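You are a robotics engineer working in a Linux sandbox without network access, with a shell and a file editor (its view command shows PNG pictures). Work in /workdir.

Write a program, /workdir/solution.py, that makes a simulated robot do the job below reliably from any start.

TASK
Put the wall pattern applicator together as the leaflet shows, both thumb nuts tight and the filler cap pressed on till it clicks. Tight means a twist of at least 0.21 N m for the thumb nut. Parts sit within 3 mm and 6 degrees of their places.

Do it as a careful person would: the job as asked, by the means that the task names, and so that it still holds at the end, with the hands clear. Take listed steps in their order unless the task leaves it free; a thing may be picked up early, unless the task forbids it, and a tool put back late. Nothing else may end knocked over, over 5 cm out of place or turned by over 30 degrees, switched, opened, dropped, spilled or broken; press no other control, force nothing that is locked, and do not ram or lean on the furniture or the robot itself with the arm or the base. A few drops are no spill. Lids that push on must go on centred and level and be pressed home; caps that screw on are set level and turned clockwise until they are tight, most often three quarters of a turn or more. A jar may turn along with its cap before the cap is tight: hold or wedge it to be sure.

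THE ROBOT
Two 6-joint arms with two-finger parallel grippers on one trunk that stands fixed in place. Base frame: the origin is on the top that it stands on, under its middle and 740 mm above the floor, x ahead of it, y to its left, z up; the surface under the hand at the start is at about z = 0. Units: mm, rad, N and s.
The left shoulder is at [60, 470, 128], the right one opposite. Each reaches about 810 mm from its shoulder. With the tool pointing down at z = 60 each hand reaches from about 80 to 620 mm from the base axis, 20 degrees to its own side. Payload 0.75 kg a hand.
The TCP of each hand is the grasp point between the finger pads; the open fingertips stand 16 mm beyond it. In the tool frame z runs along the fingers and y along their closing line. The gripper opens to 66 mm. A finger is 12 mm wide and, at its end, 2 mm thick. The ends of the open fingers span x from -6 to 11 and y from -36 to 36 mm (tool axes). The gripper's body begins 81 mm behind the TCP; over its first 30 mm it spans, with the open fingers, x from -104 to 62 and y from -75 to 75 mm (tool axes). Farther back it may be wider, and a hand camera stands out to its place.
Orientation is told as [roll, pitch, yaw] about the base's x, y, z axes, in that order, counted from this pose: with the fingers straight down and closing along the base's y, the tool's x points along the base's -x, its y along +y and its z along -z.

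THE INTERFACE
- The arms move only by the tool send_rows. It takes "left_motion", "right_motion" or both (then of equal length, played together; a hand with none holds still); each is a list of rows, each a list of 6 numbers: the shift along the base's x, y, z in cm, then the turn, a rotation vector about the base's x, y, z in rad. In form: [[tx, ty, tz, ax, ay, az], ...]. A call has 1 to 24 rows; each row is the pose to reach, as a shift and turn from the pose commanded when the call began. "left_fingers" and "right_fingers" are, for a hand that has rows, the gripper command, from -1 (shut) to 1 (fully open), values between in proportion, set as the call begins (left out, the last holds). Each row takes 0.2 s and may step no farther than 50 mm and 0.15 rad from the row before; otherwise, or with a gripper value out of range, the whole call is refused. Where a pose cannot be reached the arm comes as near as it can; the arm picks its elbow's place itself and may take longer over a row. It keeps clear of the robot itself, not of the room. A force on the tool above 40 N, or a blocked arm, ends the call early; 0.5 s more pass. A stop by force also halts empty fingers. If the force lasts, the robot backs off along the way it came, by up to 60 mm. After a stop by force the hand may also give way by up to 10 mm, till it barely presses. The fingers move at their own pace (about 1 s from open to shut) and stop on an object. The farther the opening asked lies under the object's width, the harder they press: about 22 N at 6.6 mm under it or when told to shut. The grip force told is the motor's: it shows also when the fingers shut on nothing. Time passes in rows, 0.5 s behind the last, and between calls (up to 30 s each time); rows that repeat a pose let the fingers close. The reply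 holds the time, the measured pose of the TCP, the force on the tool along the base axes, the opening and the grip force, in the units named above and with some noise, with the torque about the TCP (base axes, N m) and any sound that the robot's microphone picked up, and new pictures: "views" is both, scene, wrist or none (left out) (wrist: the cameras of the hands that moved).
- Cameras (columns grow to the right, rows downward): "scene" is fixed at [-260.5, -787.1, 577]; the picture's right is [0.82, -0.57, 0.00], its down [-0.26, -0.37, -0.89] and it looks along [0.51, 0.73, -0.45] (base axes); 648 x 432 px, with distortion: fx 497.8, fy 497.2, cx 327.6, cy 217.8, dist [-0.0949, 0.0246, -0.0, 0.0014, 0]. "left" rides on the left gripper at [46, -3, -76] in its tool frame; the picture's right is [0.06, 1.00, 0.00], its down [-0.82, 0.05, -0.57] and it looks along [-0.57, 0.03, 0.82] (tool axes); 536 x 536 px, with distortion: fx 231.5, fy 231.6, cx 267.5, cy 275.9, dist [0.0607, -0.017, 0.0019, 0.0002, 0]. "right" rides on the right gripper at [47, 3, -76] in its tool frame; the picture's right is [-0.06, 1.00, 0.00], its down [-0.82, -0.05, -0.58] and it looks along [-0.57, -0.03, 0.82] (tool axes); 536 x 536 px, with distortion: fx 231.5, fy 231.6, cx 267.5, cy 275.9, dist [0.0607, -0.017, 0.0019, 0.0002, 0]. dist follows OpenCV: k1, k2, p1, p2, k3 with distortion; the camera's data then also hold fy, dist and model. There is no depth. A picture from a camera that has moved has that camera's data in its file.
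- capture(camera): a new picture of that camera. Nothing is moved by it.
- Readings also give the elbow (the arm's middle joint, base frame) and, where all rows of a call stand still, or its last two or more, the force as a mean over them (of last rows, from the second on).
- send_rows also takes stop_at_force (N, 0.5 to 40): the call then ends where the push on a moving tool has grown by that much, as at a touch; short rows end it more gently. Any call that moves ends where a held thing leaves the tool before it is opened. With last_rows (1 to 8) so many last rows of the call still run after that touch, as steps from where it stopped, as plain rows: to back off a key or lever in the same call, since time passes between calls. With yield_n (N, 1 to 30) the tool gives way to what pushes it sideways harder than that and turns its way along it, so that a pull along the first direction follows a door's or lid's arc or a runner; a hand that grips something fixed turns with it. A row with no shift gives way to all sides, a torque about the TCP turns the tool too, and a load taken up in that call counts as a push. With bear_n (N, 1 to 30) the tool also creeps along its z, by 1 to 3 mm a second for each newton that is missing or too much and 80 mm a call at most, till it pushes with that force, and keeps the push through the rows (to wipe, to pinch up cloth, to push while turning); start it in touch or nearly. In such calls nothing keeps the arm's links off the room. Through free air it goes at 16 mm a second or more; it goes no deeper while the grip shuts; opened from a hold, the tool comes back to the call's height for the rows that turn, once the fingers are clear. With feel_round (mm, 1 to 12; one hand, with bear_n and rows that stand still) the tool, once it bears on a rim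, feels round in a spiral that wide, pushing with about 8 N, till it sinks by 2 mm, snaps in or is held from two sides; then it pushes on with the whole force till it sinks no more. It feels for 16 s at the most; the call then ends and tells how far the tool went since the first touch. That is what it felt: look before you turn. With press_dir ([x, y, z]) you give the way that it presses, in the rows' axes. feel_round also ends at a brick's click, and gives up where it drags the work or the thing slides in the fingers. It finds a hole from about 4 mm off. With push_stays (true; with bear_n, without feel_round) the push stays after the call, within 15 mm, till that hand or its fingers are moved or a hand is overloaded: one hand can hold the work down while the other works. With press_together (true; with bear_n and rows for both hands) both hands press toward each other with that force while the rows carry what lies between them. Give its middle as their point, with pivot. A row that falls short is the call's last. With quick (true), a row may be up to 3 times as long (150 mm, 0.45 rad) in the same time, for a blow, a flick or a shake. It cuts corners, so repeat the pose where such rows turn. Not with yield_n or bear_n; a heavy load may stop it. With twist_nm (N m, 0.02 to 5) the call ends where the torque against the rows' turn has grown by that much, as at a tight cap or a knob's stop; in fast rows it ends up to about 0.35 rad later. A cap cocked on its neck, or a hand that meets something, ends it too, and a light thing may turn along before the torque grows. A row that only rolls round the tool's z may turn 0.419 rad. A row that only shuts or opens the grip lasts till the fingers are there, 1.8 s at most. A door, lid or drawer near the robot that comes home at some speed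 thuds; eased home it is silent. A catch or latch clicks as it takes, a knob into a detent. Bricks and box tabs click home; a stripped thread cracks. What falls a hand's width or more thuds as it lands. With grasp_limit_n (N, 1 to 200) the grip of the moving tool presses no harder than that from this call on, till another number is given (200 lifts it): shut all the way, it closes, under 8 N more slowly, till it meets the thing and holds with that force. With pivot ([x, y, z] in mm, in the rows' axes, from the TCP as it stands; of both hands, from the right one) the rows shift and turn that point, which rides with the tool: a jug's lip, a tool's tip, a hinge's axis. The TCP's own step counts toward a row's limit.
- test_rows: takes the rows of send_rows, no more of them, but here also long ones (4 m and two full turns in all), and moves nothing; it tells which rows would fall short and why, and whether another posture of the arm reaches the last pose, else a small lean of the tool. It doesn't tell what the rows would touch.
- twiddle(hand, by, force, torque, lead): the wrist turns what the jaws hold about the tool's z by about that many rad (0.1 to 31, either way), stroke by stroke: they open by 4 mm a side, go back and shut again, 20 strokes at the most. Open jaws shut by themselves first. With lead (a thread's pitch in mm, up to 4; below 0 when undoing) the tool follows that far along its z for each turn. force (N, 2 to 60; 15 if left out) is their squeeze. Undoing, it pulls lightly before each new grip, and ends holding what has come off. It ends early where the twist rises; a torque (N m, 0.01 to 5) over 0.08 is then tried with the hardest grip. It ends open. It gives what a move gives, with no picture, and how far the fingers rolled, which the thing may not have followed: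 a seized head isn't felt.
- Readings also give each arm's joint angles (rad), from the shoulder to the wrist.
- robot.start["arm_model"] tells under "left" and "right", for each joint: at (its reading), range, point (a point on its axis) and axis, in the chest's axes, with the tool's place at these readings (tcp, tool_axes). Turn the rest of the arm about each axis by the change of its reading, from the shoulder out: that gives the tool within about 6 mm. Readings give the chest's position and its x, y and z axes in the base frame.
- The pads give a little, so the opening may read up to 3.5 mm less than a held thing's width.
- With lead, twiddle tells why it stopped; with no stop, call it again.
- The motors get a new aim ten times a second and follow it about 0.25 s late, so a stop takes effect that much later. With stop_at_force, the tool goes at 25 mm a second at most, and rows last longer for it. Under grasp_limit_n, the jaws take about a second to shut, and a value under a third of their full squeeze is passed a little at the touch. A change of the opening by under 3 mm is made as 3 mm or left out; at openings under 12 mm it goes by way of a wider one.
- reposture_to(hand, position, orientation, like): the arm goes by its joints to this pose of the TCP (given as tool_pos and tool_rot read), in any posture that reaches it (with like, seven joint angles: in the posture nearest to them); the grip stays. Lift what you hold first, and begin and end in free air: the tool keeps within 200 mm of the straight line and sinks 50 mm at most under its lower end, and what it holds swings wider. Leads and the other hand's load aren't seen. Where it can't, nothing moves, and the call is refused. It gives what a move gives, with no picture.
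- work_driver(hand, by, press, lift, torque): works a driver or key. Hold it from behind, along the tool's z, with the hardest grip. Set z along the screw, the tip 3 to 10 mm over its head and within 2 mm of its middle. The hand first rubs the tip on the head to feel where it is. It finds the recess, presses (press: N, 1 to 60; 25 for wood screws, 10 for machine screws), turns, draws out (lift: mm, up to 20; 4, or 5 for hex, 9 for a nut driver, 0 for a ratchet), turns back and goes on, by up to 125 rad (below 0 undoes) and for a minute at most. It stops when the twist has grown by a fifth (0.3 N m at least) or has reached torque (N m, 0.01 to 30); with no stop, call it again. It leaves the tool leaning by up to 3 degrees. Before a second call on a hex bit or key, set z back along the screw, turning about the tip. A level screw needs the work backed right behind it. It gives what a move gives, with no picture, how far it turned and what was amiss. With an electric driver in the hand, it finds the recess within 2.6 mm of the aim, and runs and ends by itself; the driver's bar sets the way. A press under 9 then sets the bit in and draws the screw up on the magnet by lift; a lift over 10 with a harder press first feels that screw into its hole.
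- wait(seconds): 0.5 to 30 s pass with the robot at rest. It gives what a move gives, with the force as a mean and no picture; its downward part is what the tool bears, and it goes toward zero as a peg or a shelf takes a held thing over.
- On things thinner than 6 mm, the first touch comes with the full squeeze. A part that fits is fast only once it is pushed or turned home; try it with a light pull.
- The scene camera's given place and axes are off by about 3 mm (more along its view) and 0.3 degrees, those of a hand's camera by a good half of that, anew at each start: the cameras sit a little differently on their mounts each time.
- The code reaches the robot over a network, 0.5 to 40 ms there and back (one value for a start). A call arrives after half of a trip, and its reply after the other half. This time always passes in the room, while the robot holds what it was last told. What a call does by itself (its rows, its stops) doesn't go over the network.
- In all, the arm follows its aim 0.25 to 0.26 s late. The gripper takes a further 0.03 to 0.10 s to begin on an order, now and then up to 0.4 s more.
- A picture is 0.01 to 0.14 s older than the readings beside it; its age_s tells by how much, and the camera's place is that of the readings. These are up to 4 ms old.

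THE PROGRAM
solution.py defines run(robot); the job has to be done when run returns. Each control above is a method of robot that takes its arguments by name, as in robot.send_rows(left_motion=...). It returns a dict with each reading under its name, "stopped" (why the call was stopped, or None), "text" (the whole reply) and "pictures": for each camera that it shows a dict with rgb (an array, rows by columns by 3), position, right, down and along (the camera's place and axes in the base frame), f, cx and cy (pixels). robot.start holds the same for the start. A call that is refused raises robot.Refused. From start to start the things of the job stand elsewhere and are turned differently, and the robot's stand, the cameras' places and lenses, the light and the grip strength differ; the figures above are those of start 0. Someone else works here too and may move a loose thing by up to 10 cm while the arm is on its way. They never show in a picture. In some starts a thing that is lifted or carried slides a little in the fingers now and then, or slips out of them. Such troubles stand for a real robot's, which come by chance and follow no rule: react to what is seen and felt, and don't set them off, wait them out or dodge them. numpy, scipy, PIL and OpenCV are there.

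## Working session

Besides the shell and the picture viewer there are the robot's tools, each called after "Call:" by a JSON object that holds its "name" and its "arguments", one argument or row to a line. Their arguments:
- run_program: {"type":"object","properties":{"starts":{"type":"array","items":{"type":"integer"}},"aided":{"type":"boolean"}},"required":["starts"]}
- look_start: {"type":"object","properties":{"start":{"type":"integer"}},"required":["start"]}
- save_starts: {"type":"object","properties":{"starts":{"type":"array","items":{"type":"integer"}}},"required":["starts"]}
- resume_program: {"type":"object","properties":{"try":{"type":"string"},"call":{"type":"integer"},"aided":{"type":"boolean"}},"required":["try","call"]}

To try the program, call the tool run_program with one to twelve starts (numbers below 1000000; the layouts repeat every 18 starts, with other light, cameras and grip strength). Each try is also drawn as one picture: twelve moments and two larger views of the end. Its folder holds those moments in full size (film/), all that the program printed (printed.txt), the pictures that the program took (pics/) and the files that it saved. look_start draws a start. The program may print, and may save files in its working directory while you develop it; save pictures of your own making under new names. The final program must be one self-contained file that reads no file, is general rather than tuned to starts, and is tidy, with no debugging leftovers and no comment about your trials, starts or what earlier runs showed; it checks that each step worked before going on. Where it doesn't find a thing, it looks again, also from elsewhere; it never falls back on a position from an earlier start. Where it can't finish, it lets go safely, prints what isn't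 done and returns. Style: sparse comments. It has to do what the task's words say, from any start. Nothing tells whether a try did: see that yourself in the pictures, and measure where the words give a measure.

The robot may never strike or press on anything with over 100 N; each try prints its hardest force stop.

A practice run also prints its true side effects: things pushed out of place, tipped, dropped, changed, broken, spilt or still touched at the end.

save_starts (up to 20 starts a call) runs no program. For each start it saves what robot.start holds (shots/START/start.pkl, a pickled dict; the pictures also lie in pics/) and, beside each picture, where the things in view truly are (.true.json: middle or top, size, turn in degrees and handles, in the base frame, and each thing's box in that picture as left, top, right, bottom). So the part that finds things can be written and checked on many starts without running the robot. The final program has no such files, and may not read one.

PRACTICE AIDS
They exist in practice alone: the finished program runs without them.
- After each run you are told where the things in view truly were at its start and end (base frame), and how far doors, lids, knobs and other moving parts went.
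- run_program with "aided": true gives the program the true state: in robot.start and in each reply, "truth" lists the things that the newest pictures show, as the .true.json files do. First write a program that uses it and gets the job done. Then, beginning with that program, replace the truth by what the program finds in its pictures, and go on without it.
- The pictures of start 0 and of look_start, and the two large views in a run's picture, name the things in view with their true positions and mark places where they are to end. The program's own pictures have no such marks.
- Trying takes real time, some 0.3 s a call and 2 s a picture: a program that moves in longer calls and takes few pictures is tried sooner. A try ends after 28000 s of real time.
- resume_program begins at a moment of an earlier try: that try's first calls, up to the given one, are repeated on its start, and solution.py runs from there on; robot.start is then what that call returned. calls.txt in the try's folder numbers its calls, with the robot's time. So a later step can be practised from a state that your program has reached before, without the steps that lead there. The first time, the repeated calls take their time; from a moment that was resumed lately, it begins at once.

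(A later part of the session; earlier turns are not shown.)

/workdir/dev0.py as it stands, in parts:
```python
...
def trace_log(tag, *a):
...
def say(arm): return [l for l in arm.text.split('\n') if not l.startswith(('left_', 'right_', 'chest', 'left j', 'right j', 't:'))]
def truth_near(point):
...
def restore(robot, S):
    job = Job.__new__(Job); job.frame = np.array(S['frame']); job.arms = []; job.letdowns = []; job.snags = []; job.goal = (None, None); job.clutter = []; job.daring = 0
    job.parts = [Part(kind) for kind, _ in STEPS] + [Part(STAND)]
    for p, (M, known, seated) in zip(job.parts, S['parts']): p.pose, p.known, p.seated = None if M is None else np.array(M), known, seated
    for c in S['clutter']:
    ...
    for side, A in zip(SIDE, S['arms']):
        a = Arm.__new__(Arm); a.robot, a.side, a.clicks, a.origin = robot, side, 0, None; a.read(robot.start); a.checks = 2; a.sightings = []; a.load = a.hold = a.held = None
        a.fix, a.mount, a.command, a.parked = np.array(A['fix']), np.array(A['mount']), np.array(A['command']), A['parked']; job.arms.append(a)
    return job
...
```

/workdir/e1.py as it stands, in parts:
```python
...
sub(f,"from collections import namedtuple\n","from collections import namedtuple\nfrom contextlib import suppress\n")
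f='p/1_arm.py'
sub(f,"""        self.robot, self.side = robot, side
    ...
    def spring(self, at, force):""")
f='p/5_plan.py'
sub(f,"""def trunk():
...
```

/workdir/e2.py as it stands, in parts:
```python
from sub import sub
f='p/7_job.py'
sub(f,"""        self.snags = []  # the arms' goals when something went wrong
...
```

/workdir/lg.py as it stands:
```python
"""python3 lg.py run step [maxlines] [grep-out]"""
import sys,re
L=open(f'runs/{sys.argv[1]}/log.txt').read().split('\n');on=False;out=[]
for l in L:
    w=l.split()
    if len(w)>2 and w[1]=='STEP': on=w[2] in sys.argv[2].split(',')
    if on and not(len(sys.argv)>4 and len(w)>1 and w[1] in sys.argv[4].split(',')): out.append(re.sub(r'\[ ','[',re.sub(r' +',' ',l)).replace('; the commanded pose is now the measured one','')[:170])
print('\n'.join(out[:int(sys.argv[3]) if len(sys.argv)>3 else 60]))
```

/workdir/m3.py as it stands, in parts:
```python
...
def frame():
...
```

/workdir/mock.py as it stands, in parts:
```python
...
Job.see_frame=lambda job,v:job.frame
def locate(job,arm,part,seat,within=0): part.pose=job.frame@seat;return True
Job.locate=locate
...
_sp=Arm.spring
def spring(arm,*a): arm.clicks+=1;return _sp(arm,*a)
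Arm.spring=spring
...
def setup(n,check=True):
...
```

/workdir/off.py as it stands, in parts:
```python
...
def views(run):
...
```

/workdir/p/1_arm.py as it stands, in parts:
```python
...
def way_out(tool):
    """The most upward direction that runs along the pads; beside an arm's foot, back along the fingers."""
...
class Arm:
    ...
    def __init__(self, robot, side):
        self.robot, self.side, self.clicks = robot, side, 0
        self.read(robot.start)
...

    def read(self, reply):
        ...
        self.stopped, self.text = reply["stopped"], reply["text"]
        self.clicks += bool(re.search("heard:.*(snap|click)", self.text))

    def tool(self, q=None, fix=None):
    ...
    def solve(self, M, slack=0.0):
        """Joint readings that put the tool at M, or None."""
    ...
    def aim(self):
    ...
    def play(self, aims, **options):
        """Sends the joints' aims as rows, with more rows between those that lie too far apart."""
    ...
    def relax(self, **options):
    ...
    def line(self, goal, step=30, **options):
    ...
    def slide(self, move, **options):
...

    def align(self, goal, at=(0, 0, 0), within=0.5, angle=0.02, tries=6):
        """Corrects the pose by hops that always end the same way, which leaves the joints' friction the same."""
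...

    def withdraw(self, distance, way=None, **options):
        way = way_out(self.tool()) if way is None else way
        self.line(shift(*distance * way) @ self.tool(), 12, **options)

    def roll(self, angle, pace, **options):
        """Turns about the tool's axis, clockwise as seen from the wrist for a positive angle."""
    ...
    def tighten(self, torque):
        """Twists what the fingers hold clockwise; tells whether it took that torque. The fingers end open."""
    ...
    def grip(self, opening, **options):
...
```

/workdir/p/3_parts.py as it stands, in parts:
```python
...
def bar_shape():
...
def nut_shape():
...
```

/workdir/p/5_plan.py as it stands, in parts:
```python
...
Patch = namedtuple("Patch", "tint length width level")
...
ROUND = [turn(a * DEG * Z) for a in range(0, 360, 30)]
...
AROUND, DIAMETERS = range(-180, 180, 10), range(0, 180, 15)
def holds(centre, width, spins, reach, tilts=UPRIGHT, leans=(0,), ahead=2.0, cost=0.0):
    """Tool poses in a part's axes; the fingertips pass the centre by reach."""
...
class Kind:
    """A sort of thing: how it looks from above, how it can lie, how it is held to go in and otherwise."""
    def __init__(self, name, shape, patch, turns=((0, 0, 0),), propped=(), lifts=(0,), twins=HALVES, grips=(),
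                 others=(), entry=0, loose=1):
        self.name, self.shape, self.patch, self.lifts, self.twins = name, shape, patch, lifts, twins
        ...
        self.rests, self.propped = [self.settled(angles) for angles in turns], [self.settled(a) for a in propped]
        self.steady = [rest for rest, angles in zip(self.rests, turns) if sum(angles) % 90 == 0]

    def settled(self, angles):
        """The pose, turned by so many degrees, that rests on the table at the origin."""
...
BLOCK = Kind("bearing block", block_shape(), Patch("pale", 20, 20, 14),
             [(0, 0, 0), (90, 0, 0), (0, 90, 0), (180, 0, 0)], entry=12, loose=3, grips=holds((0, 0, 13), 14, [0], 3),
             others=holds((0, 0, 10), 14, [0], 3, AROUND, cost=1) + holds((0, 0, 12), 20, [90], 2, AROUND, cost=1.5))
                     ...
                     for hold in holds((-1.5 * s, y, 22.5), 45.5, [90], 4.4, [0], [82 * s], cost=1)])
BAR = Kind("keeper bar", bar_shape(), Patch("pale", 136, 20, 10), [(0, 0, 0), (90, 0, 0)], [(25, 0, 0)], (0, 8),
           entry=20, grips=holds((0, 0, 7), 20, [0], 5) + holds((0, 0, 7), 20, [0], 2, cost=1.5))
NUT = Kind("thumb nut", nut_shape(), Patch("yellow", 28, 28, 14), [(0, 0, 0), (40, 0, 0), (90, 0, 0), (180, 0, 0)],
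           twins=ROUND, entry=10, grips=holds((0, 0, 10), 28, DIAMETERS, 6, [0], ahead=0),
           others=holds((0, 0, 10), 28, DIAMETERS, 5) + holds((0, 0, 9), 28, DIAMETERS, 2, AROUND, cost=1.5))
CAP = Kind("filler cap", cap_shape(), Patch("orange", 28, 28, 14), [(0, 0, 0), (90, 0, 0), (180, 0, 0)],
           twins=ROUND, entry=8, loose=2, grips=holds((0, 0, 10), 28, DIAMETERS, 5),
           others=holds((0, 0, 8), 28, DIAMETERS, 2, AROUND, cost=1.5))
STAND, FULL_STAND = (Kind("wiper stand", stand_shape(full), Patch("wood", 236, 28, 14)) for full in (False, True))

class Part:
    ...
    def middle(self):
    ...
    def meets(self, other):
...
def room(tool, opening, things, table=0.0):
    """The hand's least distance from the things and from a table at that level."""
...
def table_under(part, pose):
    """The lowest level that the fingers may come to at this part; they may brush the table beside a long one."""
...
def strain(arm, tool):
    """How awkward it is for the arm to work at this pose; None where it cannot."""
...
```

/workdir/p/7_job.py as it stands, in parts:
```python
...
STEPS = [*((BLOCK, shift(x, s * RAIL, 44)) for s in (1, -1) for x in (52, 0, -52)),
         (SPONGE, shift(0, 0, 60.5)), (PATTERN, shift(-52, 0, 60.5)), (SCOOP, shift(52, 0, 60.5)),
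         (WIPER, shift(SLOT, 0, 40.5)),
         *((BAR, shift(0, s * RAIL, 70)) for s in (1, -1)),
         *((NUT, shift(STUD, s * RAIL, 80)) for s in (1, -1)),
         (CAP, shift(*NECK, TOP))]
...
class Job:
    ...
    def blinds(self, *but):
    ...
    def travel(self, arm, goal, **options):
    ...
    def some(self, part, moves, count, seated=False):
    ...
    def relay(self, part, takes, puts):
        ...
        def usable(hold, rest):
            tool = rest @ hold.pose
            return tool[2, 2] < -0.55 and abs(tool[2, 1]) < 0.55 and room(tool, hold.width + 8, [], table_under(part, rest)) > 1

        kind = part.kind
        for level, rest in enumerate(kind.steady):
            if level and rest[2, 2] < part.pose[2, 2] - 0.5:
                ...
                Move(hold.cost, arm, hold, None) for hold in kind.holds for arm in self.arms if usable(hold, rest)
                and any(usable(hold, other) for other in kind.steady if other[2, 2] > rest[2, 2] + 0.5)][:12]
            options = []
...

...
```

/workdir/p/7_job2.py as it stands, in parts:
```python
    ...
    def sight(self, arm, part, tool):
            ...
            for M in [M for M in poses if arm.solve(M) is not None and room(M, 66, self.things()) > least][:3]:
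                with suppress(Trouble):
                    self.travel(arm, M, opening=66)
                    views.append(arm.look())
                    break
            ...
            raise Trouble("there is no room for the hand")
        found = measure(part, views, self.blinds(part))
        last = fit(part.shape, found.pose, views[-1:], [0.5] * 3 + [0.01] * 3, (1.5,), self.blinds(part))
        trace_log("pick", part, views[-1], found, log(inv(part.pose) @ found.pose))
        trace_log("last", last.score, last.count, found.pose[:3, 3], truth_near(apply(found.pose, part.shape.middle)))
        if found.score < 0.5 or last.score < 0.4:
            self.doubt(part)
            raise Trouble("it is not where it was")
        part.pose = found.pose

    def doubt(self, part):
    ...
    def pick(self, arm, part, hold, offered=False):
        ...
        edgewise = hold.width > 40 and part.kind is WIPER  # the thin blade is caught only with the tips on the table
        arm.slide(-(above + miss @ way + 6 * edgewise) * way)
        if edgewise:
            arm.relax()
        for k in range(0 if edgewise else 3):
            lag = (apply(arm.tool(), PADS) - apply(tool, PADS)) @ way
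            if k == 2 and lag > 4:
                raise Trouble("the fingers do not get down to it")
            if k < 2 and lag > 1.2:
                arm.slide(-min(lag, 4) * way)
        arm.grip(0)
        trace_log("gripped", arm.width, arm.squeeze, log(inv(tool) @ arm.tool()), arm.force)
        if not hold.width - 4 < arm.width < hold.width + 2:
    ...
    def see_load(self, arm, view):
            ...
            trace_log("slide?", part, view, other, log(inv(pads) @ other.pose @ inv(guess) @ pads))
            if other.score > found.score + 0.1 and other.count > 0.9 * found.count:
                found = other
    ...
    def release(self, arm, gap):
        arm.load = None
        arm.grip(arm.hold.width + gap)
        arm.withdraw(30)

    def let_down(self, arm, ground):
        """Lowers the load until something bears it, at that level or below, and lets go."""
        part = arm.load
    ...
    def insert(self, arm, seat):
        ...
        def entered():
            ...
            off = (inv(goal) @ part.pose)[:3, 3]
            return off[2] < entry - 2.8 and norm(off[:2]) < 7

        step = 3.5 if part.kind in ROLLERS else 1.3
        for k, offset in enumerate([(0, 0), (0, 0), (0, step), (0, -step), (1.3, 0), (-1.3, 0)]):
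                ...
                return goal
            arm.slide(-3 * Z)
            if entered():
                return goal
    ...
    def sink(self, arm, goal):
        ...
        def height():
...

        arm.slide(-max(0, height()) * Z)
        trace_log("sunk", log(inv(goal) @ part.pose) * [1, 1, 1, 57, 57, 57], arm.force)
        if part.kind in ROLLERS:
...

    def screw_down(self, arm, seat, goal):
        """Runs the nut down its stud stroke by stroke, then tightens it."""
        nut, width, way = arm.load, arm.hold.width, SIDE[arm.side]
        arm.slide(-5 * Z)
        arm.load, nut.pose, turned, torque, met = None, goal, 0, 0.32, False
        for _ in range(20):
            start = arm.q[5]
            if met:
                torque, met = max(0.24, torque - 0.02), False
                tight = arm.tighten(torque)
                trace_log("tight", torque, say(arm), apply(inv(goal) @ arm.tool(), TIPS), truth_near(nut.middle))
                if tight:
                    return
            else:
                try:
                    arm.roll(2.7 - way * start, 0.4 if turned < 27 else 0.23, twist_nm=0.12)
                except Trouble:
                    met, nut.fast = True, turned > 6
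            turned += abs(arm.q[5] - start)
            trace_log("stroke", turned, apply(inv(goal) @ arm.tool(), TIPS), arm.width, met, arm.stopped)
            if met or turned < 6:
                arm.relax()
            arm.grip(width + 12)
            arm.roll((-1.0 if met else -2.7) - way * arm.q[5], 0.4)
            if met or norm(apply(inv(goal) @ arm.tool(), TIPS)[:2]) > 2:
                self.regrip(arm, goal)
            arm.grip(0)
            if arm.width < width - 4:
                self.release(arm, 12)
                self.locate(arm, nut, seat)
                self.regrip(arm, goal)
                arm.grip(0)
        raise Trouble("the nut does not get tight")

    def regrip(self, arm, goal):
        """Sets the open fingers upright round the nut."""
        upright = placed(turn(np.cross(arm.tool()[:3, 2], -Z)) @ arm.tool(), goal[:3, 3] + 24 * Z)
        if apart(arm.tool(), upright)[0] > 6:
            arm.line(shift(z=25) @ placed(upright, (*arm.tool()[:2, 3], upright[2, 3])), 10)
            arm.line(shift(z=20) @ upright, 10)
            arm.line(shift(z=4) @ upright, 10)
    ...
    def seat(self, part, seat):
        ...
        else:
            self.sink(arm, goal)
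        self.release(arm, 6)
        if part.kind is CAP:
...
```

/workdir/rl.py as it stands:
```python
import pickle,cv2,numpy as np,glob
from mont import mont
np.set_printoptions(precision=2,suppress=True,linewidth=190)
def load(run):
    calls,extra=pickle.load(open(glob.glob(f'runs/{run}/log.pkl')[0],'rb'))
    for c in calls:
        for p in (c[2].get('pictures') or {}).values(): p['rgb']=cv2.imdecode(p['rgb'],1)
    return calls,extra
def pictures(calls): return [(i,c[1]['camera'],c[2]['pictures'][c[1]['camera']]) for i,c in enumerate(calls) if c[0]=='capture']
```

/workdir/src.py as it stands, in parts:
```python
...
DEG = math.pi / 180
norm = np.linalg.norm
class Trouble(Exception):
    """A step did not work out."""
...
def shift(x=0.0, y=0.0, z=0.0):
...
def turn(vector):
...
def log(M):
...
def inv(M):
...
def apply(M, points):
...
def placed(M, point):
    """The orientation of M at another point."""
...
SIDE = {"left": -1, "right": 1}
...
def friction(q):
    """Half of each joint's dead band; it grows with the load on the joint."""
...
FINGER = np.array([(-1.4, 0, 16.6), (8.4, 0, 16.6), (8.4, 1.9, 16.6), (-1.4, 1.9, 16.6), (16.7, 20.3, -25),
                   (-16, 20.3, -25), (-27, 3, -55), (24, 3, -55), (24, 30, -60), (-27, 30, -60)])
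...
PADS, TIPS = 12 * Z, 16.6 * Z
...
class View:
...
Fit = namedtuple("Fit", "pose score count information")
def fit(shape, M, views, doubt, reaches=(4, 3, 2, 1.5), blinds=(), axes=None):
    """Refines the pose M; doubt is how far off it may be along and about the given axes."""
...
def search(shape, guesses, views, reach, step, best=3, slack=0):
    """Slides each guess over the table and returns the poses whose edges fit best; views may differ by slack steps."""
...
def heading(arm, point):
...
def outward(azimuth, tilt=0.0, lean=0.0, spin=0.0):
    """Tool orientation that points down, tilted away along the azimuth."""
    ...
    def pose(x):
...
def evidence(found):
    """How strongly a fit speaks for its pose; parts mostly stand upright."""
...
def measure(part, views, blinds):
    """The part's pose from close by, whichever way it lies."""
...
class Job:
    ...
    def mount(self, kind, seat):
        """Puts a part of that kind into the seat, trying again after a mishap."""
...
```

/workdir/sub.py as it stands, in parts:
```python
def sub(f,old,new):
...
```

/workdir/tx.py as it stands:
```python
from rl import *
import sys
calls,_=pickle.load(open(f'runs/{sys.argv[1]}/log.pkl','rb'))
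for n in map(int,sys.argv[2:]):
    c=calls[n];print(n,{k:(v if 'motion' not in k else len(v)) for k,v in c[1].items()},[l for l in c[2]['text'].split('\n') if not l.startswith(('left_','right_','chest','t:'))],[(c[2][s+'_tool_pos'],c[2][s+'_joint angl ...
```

```bash
cd /workdir && python3 lg.py 028_start230 14 60 frame,pick,plan | cut -c1-160 | tail -8; n=$(grep TROUBLE runs/028_start230/log.txt | tail -1 | cut -d' ' -f1); python3 tx.py 028_start230 $((n-8)) $((n-1)) $n $((n+1)) $((n+2)) $((n+3))| cut -c1-330; grep -c . runs/028_start230/calls.txt; python3 lg.py 028_start227 0,1,2,3,4,5,6,7,8,9,10,11,12,13,14 400 | grep -B3 "not where" | cut -c1-170;  python3 lg.py 028_start219 0,1,2,3,4,5,6,7,8,9,10,11,12,13,14 400 | grep -A4 "slide?" | cut -c1-150 | grep -E "slide|load"
```

```text
714 press [-2.2 -3.84 -0.2 ] [-3.7 -4.2 -0.5] []
715 press [-2.55 -4.16 -0.37] [-3.6 -4. 2. ] []
716 press [-3.05 -4.74 -1.26] [-1.8 -2.2 6. ] []
717 press [-2.92 -4.29 -1.42] [-2.3 -2.1 9.6] []
718 press [-2.72 -3.69 -1.97] [3.7 4.4 16.4] ['heard: snap']
719 TROUBLE filler cap out of reach
719 FAILED filler cap out of reach

711 {'right_motion': 10} ["right joints allow a turn about the tool's z of: [2.967, -2.967]"] [([437.7, 32.4, 100.3], [0.908, 0.949, 0.0, 0.494, 0.058, 1.435, 0.009])]
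718 {'right_motion': 3} ["right joints allow a turn about the tool's z of: [2.967, -2.967]", 'heard: snap'] [([434.8, 29.8, 93.6], [0.908, 0.932, 0.0, 0.546, 0.059, 1.414, 0.003])]
719 {'right_motion': 1} ["right joints allow a turn about the tool's z of: [2.967, -2.967]"] [([435.3, 29.8, 93.9], [0.908, 0.927, 0.0, 0.555, 0.059, 1.405, 0.003])]
720 {'right_motion': 1} ["right joints allow a turn about the tool's z of: [2.967, -2.967]"] [([435.4, 29.5, 94.0], [0.908, 0.927, 0.0, 0.555, 0.058, 1.407, 0.003])]
721 {'right_motion': 1, 'right_fingers': -0.7575757575757576} ["right joints allow a turn about the tool's z of: [2.967, -2.967]"] [([435.5, 28.7, 95.6], [0.908, 0.922, 0.0, 0.56, 0.054, 1.405, 0.003])]
722 {'right_motion': 24} ["right joints allow a turn about the tool's z of: [2.967, -2.967]"] [([263.4, -553.5, 299.6], [-0.442, -0.442, 0.0, 1.763, 0.059, 1.803, -0.009])]
723
477 plan keeper bar True left [-0. 0. -1.] 0.10 [264.14 237.93 70. ] [0. 0. 1.]
484 pick keeper bar score 0.43/394 [1.23 1.96 2.85 5.8 -0.45 0.12]
484 last 0.00 191 [137.85 -80.79 2.85] keeper bar [142.0, -82.0, 5.0] yaw 30.0 tilt 0
484 TROUBLE keeper bar it is not where it was
--
701 plan filler cap True left [-0.18 -0. -0.98] 0.07 [383.42 80.38 56. ] [0. 0. 1.]
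708 pick filler cap score 0.45/108 [-0.63 1.58 -0.64 -6.21 0.88 6.88]
708 last 0.44 54 [259.64 -87.32 -0.62] filler cap [263.0, -87.0, 8.0] yaw -73.0 tilt 0
708 TROUBLE filler cap it is not where it was
87 slide? bearing block score 0.99/84 [0.29 0.01 0.56 -0.01 -1.65 -0.01]
87 load bearing block score 0.99/84 [0.29 0.01 0.56 -0.01 -1.65 -0.01]
315 slide? bearing block score 0.73/120 [-0.41 0.01 0.75 -0.05 -0.36 0.01]
315 load bearing block score 0.72/120 [-0.33 0.02 -0.01 -0.05 -0.16 -0.02]
366 slide? sponge roller score 0.98/50 [-0.22 0.07 0.33 0.02 -0.04 -0.2 ]
366 load sponge roller score 0.94/50 [-0.04 0.08 0.33 0.01 0.05 -0.2 ]
390 slide? pattern roller score 0.88/52 [-0.33 0.02 -0.58 0.01 0.96 0.08]
390 load pattern roller score 0.87/52 [-0.32 0.02 -0.35 0. 1.08 0.09]
415 slide? scoop roller score 0.85/46 [-0.03 -0.13 -0.51 -0.01 -0.49 0.15]
415 load scoop roller score 0.76/46 [-0.06 0.06 0.14 0.01 0.08 0.05]
447 slide? wiper score 0.62/157 [-0.21 -0.47 -4.35 0.02 -1.57 0.39]
447 load wiper score 0.41/185 [-0.32 0.23 -0.42 0.1 -0. -0.04]
465 slide? wiper score 0.99/73 [0.12 0.27 -2.04 0.04 0.46 0.06]
465 load wiper score 0.99/73 [0.12 0.27 -2.04 0.04 0.46 0.06]
493 slide? keeper bar score 0.93/108 [-0.12 0.03 0.5 -0. -0.12 -0. ]
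493 load keeper bar score 0.92/108 [0.03 0.03 0.34 0.01 -0.15 -0. ]
520 slide? keeper bar score 0.91/108 [-0.06 0.04 0.97 -0.01 -0.2 0. ]
520 load keeper bar score 0.91/108 [0.1 0.04 0.63 -0.01 -0.29 -0. ]
547 slide? thumb nut score 0.77/44 [-1.27 -0.01 0.53 0.01 0.69 -0. ]
547 load thumb nut score 0.70/44 [-0.69 -0.01 -0.29 0. -0.05 -0. ]
671 slide? filler cap score 0.93/28 [0.04 0.09 2.26 -0.02 -2.51 -0.06]
671 load filler cap score 0.37/35 [0.03 0.07 0.18 0. -0. -0.04]
703 slide? filler cap score 0.85/40 [0.07 0. 1.7 0.01 0.89 0. ]
703 load filler cap score 0.85/40 [0.07 0. 1.7 0.01 0.89 0. ]
726 slide? filler cap score 0.85/40 [0.13 0. 0.21 0. 0.06 -0. ]
726 load filler cap score 0.85/40 [0.13 0. 0.21 0. 0.06 -0. ]
751 slide? filler cap score 0.84/38 [0.33 -0.07 -1.02 -0.01 4.4 0. ]
751 load filler cap score 0.84/38 [0.33 -0.07 -1.02 -0.01 4.4 0. ]
```

```bash
cd /workdir && python3 - <<'E'
from sub import sub
A='p/1_arm.py';J='p/7_job2.py'
sub(A,'''self.robot, self.side, self.clicks = robot, side, 0''','''self.robot, self.side, self.clicked = robot, side, False''')
sub(A,'''        self.clicks += bool(re.search("heard:.*(snap|click)", self.text))
''','''        if heard := re.search("heard:.*(snap|click|pop)", self.text):
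            self.clicked = heard[1] != "pop"
''')
sub(A,'''    def align(self, goal,''','''    def meets(self, way=Z):
        """Whether something pushes the tool that way by more than the joints' friction."""
        return self.force @ way > 18

    def lower(self, distance):
        """Goes down in short steps and stops at a resistance."""
        n = math.ceil(distance / 3.5)
        for _ in range(n):
            if not self.meets():
                self.slide(-distance / n * Z)

    def align(self, goal,''')
sub(A,'''    def withdraw(self, distance, way=None, **options):
        way = way_out(self.tool()) if way is None else way
        self.line(shift(*distance * way) @ self.tool(), 12, **options)
''','''    def withdraw(self, distance, way=None):
        tool = self.tool()
        goal = shift(*distance * (way_out(tool) if way is None else way)) @ tool
        self.line(tool @ shift(z=-distance) if self.solve(goal, 0.07) is None else goal, 12)
''')
sub(J,'''        found = measure(part, views, self.blinds(part))
        last = fit(part.shape, found.pose, views[-1:], [0.5] * 3 + [0.01] * 3, (1.5,), self.blinds(part))
        trace_log("pick", part, views[-1], found, log(inv(part.pose) @ found.pose))
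        trace_log("last", last.score, last.count, found.pose[:3, 3], truth_near(apply(found.pose, part.shape.middle)))
        if found.score < 0.5 or last.score < 0.4:
            self.doubt(part)
            raise Trouble("it is not where it was")
        part.pose = found.pose
''','''        blinds = self.blinds(part)
        found = measure(part, views, blinds)
        fits = [fit(part.shape, found.pose, [view], [0.7] * 3 + [0.01] * 3, (3, 2, 1.5), blinds) for view in views]
        scores = [found.score for found in fits]
        trace_log("pick", part, views[-1], found, log(inv(part.pose) @ found.pose))
        trace_log("last", np.array(scores), fits[-1].pose[:3, 3] - found.pose[:3, 3], found.pose[:3, 3], truth_near(apply(found.pose, part.shape.middle)))
        if min(scores) < 0.4 or np.mean(scores) < 0.55:
            self.doubt(part)
            raise Trouble("it is not where it was")
        part.pose = fits[-1].pose
''')
sub(J,'''        arm.slide(-(above + miss @ way + 6 * edgewise) * way)
        if edgewise:
            arm.relax()
        for k in range(0 if edgewise else 3):
            lag = (apply(arm.tool(), PADS) - apply(tool, PADS)) @ way
            if k == 2 and lag > 4:
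                raise Trouble("the fingers do not get down to it")
            if k < 2 and lag > 1.2:
                arm.slide(-min(lag, 4) * way)
        arm.grip(0)
''','''        arm.slide(-(above + miss @ way - 2) * way)

        def lag():
            return (apply(arm.tool(), PADS) - apply(tool, PADS)) @ way

        for _ in range(4):
            if (edgewise or lag() > 1.2) and not arm.meets(way):
                arm.slide(-(2 if edgewise else min(lag(), 2.5)) * way)
        trace_log("down", lag(), arm.force @ way)
        if lag() > 4 and not edgewise:
            raise Trouble("the fingers do not get down to it")
        if edgewise or arm.meets(way):
            arm.relax()
        arm.grip(0)
''')
sub(J,'''other.count > 0.9 * found.count''','''evidence(other) > evidence(found)''')
sub(J,'''        arm.load = None
        arm.grip(arm.hold.width + gap)
        arm.withdraw(30)
''','''        arm.load = None
        for _ in range(2):
            with suppress(Trouble):
                arm.grip(max(arm.width, arm.hold.width + gap))
                return arm.withdraw(30)
''')
sub(J,'''            return off[2] < entry - 2.8 and norm(off[:2]) < 7

''','''            return arm.clicked or off[2] < entry - 2.8 and norm(off[:2]) < 7

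        arm.clicked = False
''')
sub(J,'''            arm.slide(-3 * Z)
            if entered():''','''            arm.lower(3)
            if entered():''')
sub(J,'''        arm.slide(-max(0, height()) * Z)
''','''        arm.lower(height())
''')
sub(J,'''                arm.slide(-3 * Z)
                trace_log("more"''','''                arm.lower(3)
                trace_log("more"''')
s=open(J).read();a=s.index('    def screw_down');b=s.index('    def locate')
s=s[:a]+'''    def screw_down(self, arm, seat, goal):
        """Runs the nut down its stud stroke by stroke until it meets the bar, then tightens it."""
        nut, turned, stops = arm.load, 0, 0
        arm.lower(5)
        arm.load, nut.pose = None, goal
        for _ in range(16):
            start, met = arm.q[5], False
            try:
                arm.roll(2.7 - SIDE[arm.side] * start, 0.4 if turned < 27 else 0.23, twist_nm=0.12)
            except Trouble:
                met = True
            turned, stops = turned + abs(arm.q[5] - start), stops + met
            nut.fast = turned > 6
            trace_log("stroke", turned, apply(inv(goal) @ arm.tool(), TIPS), arm.width, met, arm.stopped)
            if met or turned < 6:
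                arm.relax()
            for torque in (0.3, 0.3, 0.28, 0.25) if met else ():
                self.regrip(arm, nut, seat, goal, -1.0, 0)
                tight = arm.tighten(torque)
                trace_log("tight", torque, say(arm), apply(inv(goal) @ arm.tool(), TIPS), truth_near(nut.middle))
                if tight:
                    return
            if stops == 3:
                break
            self.regrip(arm, nut, seat, goal, -2.7, 2)
        raise Trouble("the nut does not get tight")

    def regrip(self, arm, nut, seat, goal, wrist, within):
        """Lets go of the nut, winds the wrist back to that angle and grips it again, upright and centred."""
        width, centre = arm.hold.width, goal[:3, 3] + 24 * Z
        for _ in range(3):
            with suppress(Trouble):
                if arm.width < width + 8:
                    arm.grip(width + 12)
                astray = norm(arm.tool()[:3, 3] - centre) > 5
                if astray:
                    arm.withdraw(25)
                arm.roll(wrist - SIDE[arm.side] * arm.q[5], 0.4, opening=width + 12)
                upright = placed(turn(np.cross(arm.tool()[:3, 2], -Z)) @ arm.tool(), centre)
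                for z in (20, 4) if astray else ():
                    arm.line(shift(z=z) @ upright, 10)
                if astray or norm((apply(arm.tool(), TIPS) - centre)[:2]) > within:
                    arm.align(upright, PADS, 0.7)
                arm.grip(0)
                if arm.width > width - 4:
                    return
            self.release(arm, 12)
            self.locate(arm, nut, seat)
        raise Trouble("the fingers do not get hold of the nut")

    def press_home(self, arm, cap, seat):
        """Presses on the middle of the cap with the shut fingertips until it clicks."""
        for _ in range(4):
            if arm.clicked:
                break
            self.locate(arm, cap, seat)
            top = apply(cap.pose, (0, 0, 16))
            tool = min((placed(outward(heading(arm, top), tilt * DEG), top) @ shift(*-FINGER[1])
                        for tilt in (15, 25, 35, 45)), key=lambda M: strain(arm, M) or np.inf)
            self.travel(arm, shift(z=20) @ tool, opening=0)
            with suppress(Trouble):
                arm.align(shift(z=5) @ tool, FINGER[1])
                arm.slide(-7 * Z)
                while not arm.clicked and arm.force[2] < 37 and apply(arm.tool(), FINGER[1])[2] > top[2] - 9:
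                    arm.play([arm.aim() + arm.spring(FINGER[1], -4 * Z)] * 3)
                    trace_log("press", apply(arm.tool(), FINGER[1]) - top, arm.force, say(arm))
            with suppress(Trouble):
                arm.relax()
                arm.withdraw(35)
                arm.grip(66)
        cap.fast = arm.clicked
        if not cap.fast:
            raise Trouble("the cap does not click")

'''+s[b:]
open(J,'w').write(s)
sub(J,'''            self.sink(arm, goal)
''','''            with suppress(Trouble):
                self.sink(arm, goal)
''')
sub('dev0.py','a.robot, a.side, a.clicks, a.origin = robot, side, 0, None','a.robot, a.side, a.clicked, a.origin = robot, side, False, None')
sub('mock.py','arm.clicks+=1','arm.clicked=True')
P='p/5_plan.py'
sub(P,'''                 others=(), entry=0, loose=1):''','''                 others=(), relays=None, entry=0, loose=1):''')
sub(P,'''        self.steady = [rest for rest, angles in zip(self.rests, turns) if sum(angles) % 90 == 0]
''','''        self.relays = [self.settled(angles) for angles in relays or turns]  # how it may be set down on the way
''')
sub(P,'''BAR = Kind("keeper bar", bar_shape(), Patch("pale", 136, 20, 10), [(0, 0, 0), (90, 0, 0)], [(25, 0, 0)], (0, 8),
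           entry=20, grips=holds((0, 0, 7), 20, [0], 5) + holds((0, 0, 7), 20, [0], 2, cost=1.5))
NUT = Kind("thumb nut", nut_shape(), Patch("yellow", 28, 28, 14), [(0, 0, 0), (40, 0, 0), (90, 0, 0), (180, 0, 0)],
           twins=ROUND, entry=10, grips=holds((0, 0, 10), 28, DIAMETERS, 6, [0], ahead=0),
''','''BAR = Kind("keeper bar", bar_shape(), Patch("pale", 136, 20, 10), [(0, 0, 0), (90, 0, 0)], [(25, 0, 0)], (0, 8),
           entry=20, grips=holds((0, 0, 7), 20, [0], 5) + holds((0, 0, 7), 20, [0], 2, cost=1.5),
           others=[hold._replace(pose=shift(z=5) @ turn(s * 90 * DEG * X) @ hold.pose)
                   for s in (-1, 1) for hold in holds((0, 0, 5), 10, [0], 3, cost=1)],
           relays=[(0, 0, 0), (52, 0, 0), (-52, 0, 0)])  # set down askew, it falls flat
NUT = Kind("thumb nut", nut_shape(), Patch("yellow", 28, 28, 14), [(0, 0, 0), (40, 0, 0), (90, 0, 0), (180, 0, 0)],
           relays=[(0, 0, 0), (90, 0, 0), (180, 0, 0)], twins=ROUND, entry=10,
           grips=holds((0, 0, 10), 28, DIAMETERS, 6, [0], ahead=0),
''')
K='p/7_job.py'
sub(K,'abs(tool[2, 1]) < 0.55 and room','abs(tool[2, 1]) < 0.65 and room')
sub(K,'enumerate(kind.steady)','enumerate(kind.relays)')
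sub(K,'for other in kind.steady if other[2, 2] > rest[2, 2] + 0.5)][:12]','for other in kind.relays if other[2, 2] > rest[2, 2] + 0.5)][:12] or firsts')
E
grep -n "steady\|clicks" p/*.py; python3 build.py dev0.py dev1.py
```

```text
p/7_job2.py:300:        """Presses on the middle of the cap with the shut fingertips until it clicks."""
```

```bash
cd /workdir && cat > mock2.py <<'E'
"""toppled parts in the mock: python3 mock2.py layout"""
from mock import *
def meas(part,views,blinds):
    M=part.pose
    if part.kind is BAR and .3<M[2,2]<.7: M=shift(*part.middle[:2])@turn(math.atan2(M[1,0],M[0,0])*Z)@BAR.rests[0]
    return Fit(M,1,100,None)
src.measure=meas
n=sys.argv[1];rng=np.random.default_rng(int(n));out=[]
for step,kind in ((0,BLOCK),(10,BAR),(12,NUT),(14,CAP)):
    for ri,rest in enumerate(kind.rests[1:],1):
        r,job=setup(n)
        for k in range(step):
            p=[p for p in job.parts if p.kind is STEPS[k][0] and not p.seated][0];p.pose,p.seated=job.frame@STEPS[k][1],True
        seat=STEPS[step][1];point=apply(job.frame@seat,(0,0,0))
        p=min([p for p in job.parts if p.kind is kind],key=lambda p:norm(p.middle-point))
        a=math.atan2(p.pose[1,0],p.pose[0,0]) if kind is BAR else rng.uniform(0,6.3)
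        p.pose=shift(*p.middle[:2])@turn(a*Z)@rest@kind.twins[rng.integers(len(kind.twins))]
        t=time.time();r.tag=step
        try: job.mount(kind,seat);res=''
        except Trouble as e: res='FAIL '+str(e)
        except SystemExit: res='SEEK'
        P=[l.split() for l in src.TXT if ' plan ' in l]
        out.append('%s%d:%s%s%s'%(kind.name[-3:],ri,''.join(('L' if 'left' in p else 'R') if 'True' in p else ('l' if 'left' in p else 'r') for p in P),res,'(%ds)'%(time.time()-t) if time.time()-t>15 else ''))
print(n,*out,flush=True)
E
sed -i "s/def seek(job,part): print(\*src.TXT\[-6:\],sep='\\\\n');raise/def seek(job,part): raise/" mock.py; grep -n "def seek" mock.py; time (seq 100 117 | OMP_NUM_THREADS=1 xargs -P2 -n1 python3 mock.py 2>&1 | tail -30 | cut -c1-250)
```

```text
52:def seek(job,part): raise SystemExit('seek')
101 sim 909s cpu 18s 0:rrLL 1:rrLL 2:LL 3:rrLL 4:RR 5:RR 6:LL 7:LL 8:LL 9:RR 10:rrLL 11:RR 12:LL 13:RR 14:LL {}
100 sim 887s cpu 18s 0:LL 1:rrLL 2:rrLL 3:RR 4:RR 5:RR 6:LL 7:LL 8:LL 9:RR 10:LL 11:RR 12:rrLL 13:rrRR 14:RR {}
103 sim 907s cpu 19s 0:LL 1:LL 2:rrLL 3:RR 4:RR 5:RR 6:LL 7:LL 8:LL 9:rr 10:rrLL 11:RR 12:rrLL 13:rrRR 14:RR {}
102 sim 910s cpu 20s 0:LL 1:rrLL 2:rrLL 3:RR 4:RR 5:rrLL 6:LL 7:LL 8:LL 9:RR 10:rrLL 11:RR 12:rrLL 13:RR 14:RR {2: (np.float64(-2.3), 'right', array([83.,  4., 45.]), 'pick', 'pick')}
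104 sim 877s cpu 17s 0:LL 1:rrLL 2:rrLL 3:RR 4:RR 5:RR 6:LL 7:LL 8:LL 9:RR 10:rrLL 11:RR 12:rrLL 13:RR 14:RR {}
105 sim 870s cpu 18s 0:LL 1:rrLL 2:rrLL 3:RR 4:rrRR 5:RR 6:LL 7:LL 8:LL 9:RR 10:rrLL 11:RR 12:LL 13:RR 14:RR {}
107 sim 836s cpu 16s 0:LL 1:rrLL 2:rrLL 3:RR 4:RR 5:RR 6:LL 7:LL 8:LL 9:RR 10:RR 11:RR 12:rrLL 13:RR 14:RR {}
106 sim 986s cpu 23s 0:LL 1:LL 2:LL 3:LL 4:rrLL 5:rrLL 6:LL 7:LL 8:LL 9:rr 10:rrLL 11:RR 12:LL 13:rrLL 14:llLL {}
108 sim 889s cpu 16s 0:rrLL 1:rrLL 2:rrLL 3:RR 4:RR 5:RR 6:LL 7:LL 8:LL 9:RR 10:LL 11:RR 12:LL 13:rrRR 14:RR {}
109 sim 917s cpu 20s 0:LL 1:rrLL 2:rrLL 3:RR 4:RR 5:RR 6:LL 7:LL 8:LL 9:rr 10:rrLL 11:RR 12:rrLL 13:RR 14:RR {11: (np.float64(-1.7), 'right', array([ 195., -403.,   44.]), 'pick', 'pick')}
110 sim 783s cpu 15s 0:LL 1:LL 2:rrLL 3:RR 4:RR 5:RR 6:LL 7:LL 8:LL 9:RR 10:RR 11:RR 12:rrLL 13:RR 14:RR {}
112 sim 825s cpu 15s 0:LL 1:LL 2:rrLL 3:RR 4:RR 5:RR 6:LL 7:LL 8:LL 9:RR 10:rrLL 11:RR 12:rrLL 13:RR 14:RR {}
111 sim 942s cpu 21s 0:rrLL 1:rrLL 2:rrLL 3:RR 4:RR 5:rrRR 6:LL 7:LL 8:LL 9:rr 10:LL 11:RR 12:LL 13:RR 14:RR {5: (np.float64(-2.7), 'right', array([ 136., -362.,   46.]), 'pick', 'pick')}
113 sim 845s cpu 16s 0:rrLL 1:LL 2:rrLL 3:RR 4:RR 5:RR 6:LL 7:LL 8:LL 9:RR 10:LL 11:RR 12:rrLL 13:RR 14:LL {11: (np.float64(-2.1), 'right', array([ 339., -335.,   20.]), 'pick', 'fetch')}
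114 sim 928s cpu 22s 0:rrLL 1:rrLL 2:rrLL 3:RR 4:RR 5:RR 6:LL 7:LL 8:LL 9:rr 10:LL 11:RR 12:rrLL 13:RR 14:RR {}
115 sim 820s cpu 20s 0:LL 1:LL 2:LL 3:RR 4:RR 5:rrLL 6:LL 7:LL 8:LL 9:rr 10:LL 11:RR 12:rrLL 13:RR 14:LL {}
116 sim 912s cpu 20s 0:rrLL 1:rrLL 2:rrLL 3:RR 4:RR 5:RR 6:LL 7:LL 8:LL 9:rr 10:LL 11:RR 12:rrLL 13:RR 14:RR {}
117 sim 761s cpu 16s 0:LL 1:llLL 2:RR 3:RR 4:RR 5:RR 6:LL 7:LL 8:LL 9:rr 10:RR 11:RR 12:RR 13:RR 14:RR {}
real	3m0.515s
user	5m45.985s
sys	0m0.968s
```

```bash
cd /workdir && time (seq 100 117 | OMP_NUM_THREADS=1 timeout 570 xargs -P2 -n1 python3 mock2.py 2>&1 | tail -30 | cut -c1-250)
```

```text
100 ock1:llllLL ock2:RSEEK ock3:rrllrrLL bar1:rrrLL nut1:rrLL nut2:rrLL nut3:rrllLL cap1:RR cap2:rrLL
101 ock1:RSEEK ock2:rrLL ock3:rrrrLL bar1:rrrLL nut1:rrLL nut2:RSEEK nut3:rrrrllLL cap1:RR cap2:rrrrLL
102 ock1:LSEEK ock2:llLL ock3:rrrrLL bar1:rrrLL nut1:rrLL nut2:llLL nut3:rrrrLL cap1:RR cap2:rrrrRR
103 ock1:rrrrLL ock2:rrrrLL ock3:llllllLL bar1:rrrLL nut1:rrLL nut2:rrLL nut3:rrrrLL cap1:RR cap2:rrRR
104 ock1:llllLL ock2:llLL ock3:llrrLL bar1:rrrLL nut1:rrLL nut2:RSEEK nut3:rrrrrrLL cap1:RR cap2:rrLL
105 ock1:llLL ock2:LSEEK ock3:llllLL bar1:rrrLL nut1:llLL nut2:llLL nut3:llrrLL cap1:RSEEK cap2:rrrrRR
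106 ock1:llLL ock2:llrrLL ock3:llrrrrLL bar1:rrrLL nut1:llLL nut2:rrLL nut3:rrrrLL cap1:llLL cap2:SEEK
107 ock1:RSEEK ock2:llrrLL ock3:llllrrLL bar1:rrrLL nut1:rrLL nut2:rrLL nut3:rrllllLL cap1:RR cap2:rrRR
108 ock1:RSEEK ock2:RSEEK ock3:rrrrrrLL bar1:rrrLL nut1:llLL nut2:llLL nut3:rrrrrrLL cap1:LL cap2:rrllLL
109 ock1:rrLL ock2:RSEEK ock3:llllllLL bar1:rrrLL nut1:rrLL nut2:rrrrLL nut3:rrrrrrLL cap1:RR cap2:rrrrRR
110 ock1:LSEEK ock2:LSEEK ock3:rrrrllLL bar1:rrrLL nut1:rrLL nut2:rrLL nut3:rrllLL cap1:RR cap2:rrRR
112 ock1:LSEEK ock2:rrLL ock3:llllllLL bar1:rrrLL nut1:rrLL nut2:rrLL nut3:rrllLL cap1:rrLL cap2:rrRR
111 ock1:rrLL ock2:rrrrLL ock3:rrrrrrLL bar1:rrrLL nut1:rrLL nut2:rrLL nut3:rrrrrrRSEEK cap1:RR cap2:rrrrrrRSEEK
113 ock1:RSEEK ock2:rrrrLL ock3:rrrrrrLL bar1:rrrLL nut1:rrLL nut2:rrLL nut3:rrrrrrLL cap1:RSEEK cap2:rrRR
114 ock1:RSEEK ock2:rrrrLL ock3:rrrrLL bar1:lllLL nut1:rrLL nut2:RSEEK nut3:rrrrLL cap1:llRR cap2:rrrrrrRSEEK
115 ock1:llLL ock2:llLL ock3:llLL bar1:rrrLL nut1:rrLL nut2:RSEEK nut3:rrrrrrLL cap1:RR cap2:rrRR
116 ock1:rrLL ock2:rrLL ock3:rrrrLL bar1:rrrLL nut1:LL nut2:RSEEK nut3:rrrrLL cap1:RR cap2:rrRR
117 ock1:llllLL ock2:rrrrRR ock3:rrrrrrRR bar1:rrrRR nut1:RR nut2:RSEEK nut3:rrrrrrRSEEK cap1:RR cap2:rrrrrrRR
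real	5m19.619s
user	9m51.818s
sys	0m1.136s
```

```bash
cd /workdir && cat > m29.py <<'E'
from mock import *
n=sys.argv[1];step=int(sys.argv[2]);ri=int(sys.argv[3])
rng=np.random.default_rng(int(n))
for st,kind in ((0,BLOCK),(10,BAR),(12,NUT),(14,CAP)):
    for i,rest in enumerate(kind.rests[1:],1):
        a=0 if kind is BAR else rng.uniform(0,6.3);tw=rng.integers(len(kind.twins))
        if (st,i)==(step,ri): A=(kind,rest,a,tw)
kind,rest,a,tw=A
r,job=setup(n)
for k in range(step):
    p=[p for p in job.parts if p.kind is STEPS[k][0] and not p.seated][0];p.pose,p.seated=job.frame@STEPS[k][1],True
seat=STEPS[step][1];point=apply(job.frame@seat,(0,0,0))
part=min([p for p in job.parts if p.kind is kind],key=lambda p:norm(p.middle-point))
part.pose=shift(*part.middle[:2])@turn(a*Z)@rest@kind.twins[tw]
takes=job.takes(part);print(part.middle,part.pose[2,:3],len(takes),'roomy',len(job.some(part,takes,None)))
def usable(hold,rest):
    tool=rest@hold.pose
    return tool[2,2]<-0.55 and abs(tool[2,1])<0.65 and room(tool,hold.width+8,[],table_under(part,rest))>1
for rest in kind.relays:
    print(rest[2,:3],'usable takes',sum(usable(m.hold,rest) for m in takes),len(job.some(part,(m for m in takes if usable(m.hold,rest)),None)),'holds',sum(usable(h,rest) for h in kind.holds),
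      'both',[sum(usable(h,rest) and usable(h,o) for h in kind.holds) for o in kind.relays])
E
python3 m29.py 100 0 2; python3 m29.py 101 0 1;python3 m29.py 101 12 2; python3 m29.py 105 14 1;  python3 m29.py 106 14 2
```

```text
[164.03  30.43  10.  ] [1. 0. 0.] 22 roomy 19
[0. 0. 1.] usable takes 0 0 holds 62 both [np.int64(62), np.int64(1), np.int64(5), np.int64(0)]
[0. 1. 0.] usable takes 0 0 holds 18 both [np.int64(1), np.int64(18), np.int64(0), np.int64(1)]
[-1.  0.  0.] usable takes 0 0 holds 25 both [np.int64(5), np.int64(0), np.int64(25), np.int64(2)]
[ 0.  0. -1.] usable takes 3 0 holds 40 both [np.int64(0), np.int64(1), np.int64(2), np.int64(40)]
[475.49 -86.02   7.  ] [ 0. -1.  0.] 12 roomy 7
[0. 0. 1.] usable takes 3 0 holds 62 both [np.int64(62), np.int64(1), np.int64(5), np.int64(0)]
[0. 1. 0.] usable takes 0 0 holds 18 both [np.int64(1), np.int64(18), np.int64(0), np.int64(1)]
[-1.  0.  0.] usable takes 0 0 holds 25 both [np.int64(5), np.int64(0), np.int64(25), np.int64(2)]
[ 0.  0. -1.] usable takes 0 0 holds 40 both [np.int64(0), np.int64(1), np.int64(2), np.int64(40)]
[329.99 -30.53  14.1 ] [-0.87  0.5   0.  ] 146 roomy 20
[0. 0. 1.] usable takes 28 0 holds 528 both [np.int64(528), np.int64(15), np.int64(0)]
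[0. 1. 0.] usable takes 18 0 holds 95 both [np.int64(15), np.int64(95), np.int64(3)]
[ 0.  0. -1.] usable takes 12 1 holds 216 both [np.int64(0), np.int64(3), np.int64(216)]
[ 389.58 -150.88   14.1 ] [1. 0. 0.] 161 roomy 53
[0. 0. 1.] usable takes 53 0 holds 504 both [np.int64(504), np.int64(15), np.int64(0)]
[0. 1. 0.] usable takes 0 0 holds 95 both [np.int64(15), np.int64(95), np.int64(6)]
[ 0.  0. -1.] usable takes 14 4 holds 240 both [np.int64(0), np.int64(6), np.int64(240)]
[683.8   39.82   8.  ] [ 0.  0. -1.] 0 roomy 0
[0. 0. 1.] usable takes 0 0 holds 504 both [np.int64(504), np.int64(15), np.int64(0)]
[0. 1. 0.] usable takes 0 0 holds 95 both [np.int64(15), np.int64(95), np.int64(6)]
[ 0.  0. -1.] usable takes 0 0 holds 240 both [np.int64(0), np.int64(6), np.int64(240)]
```

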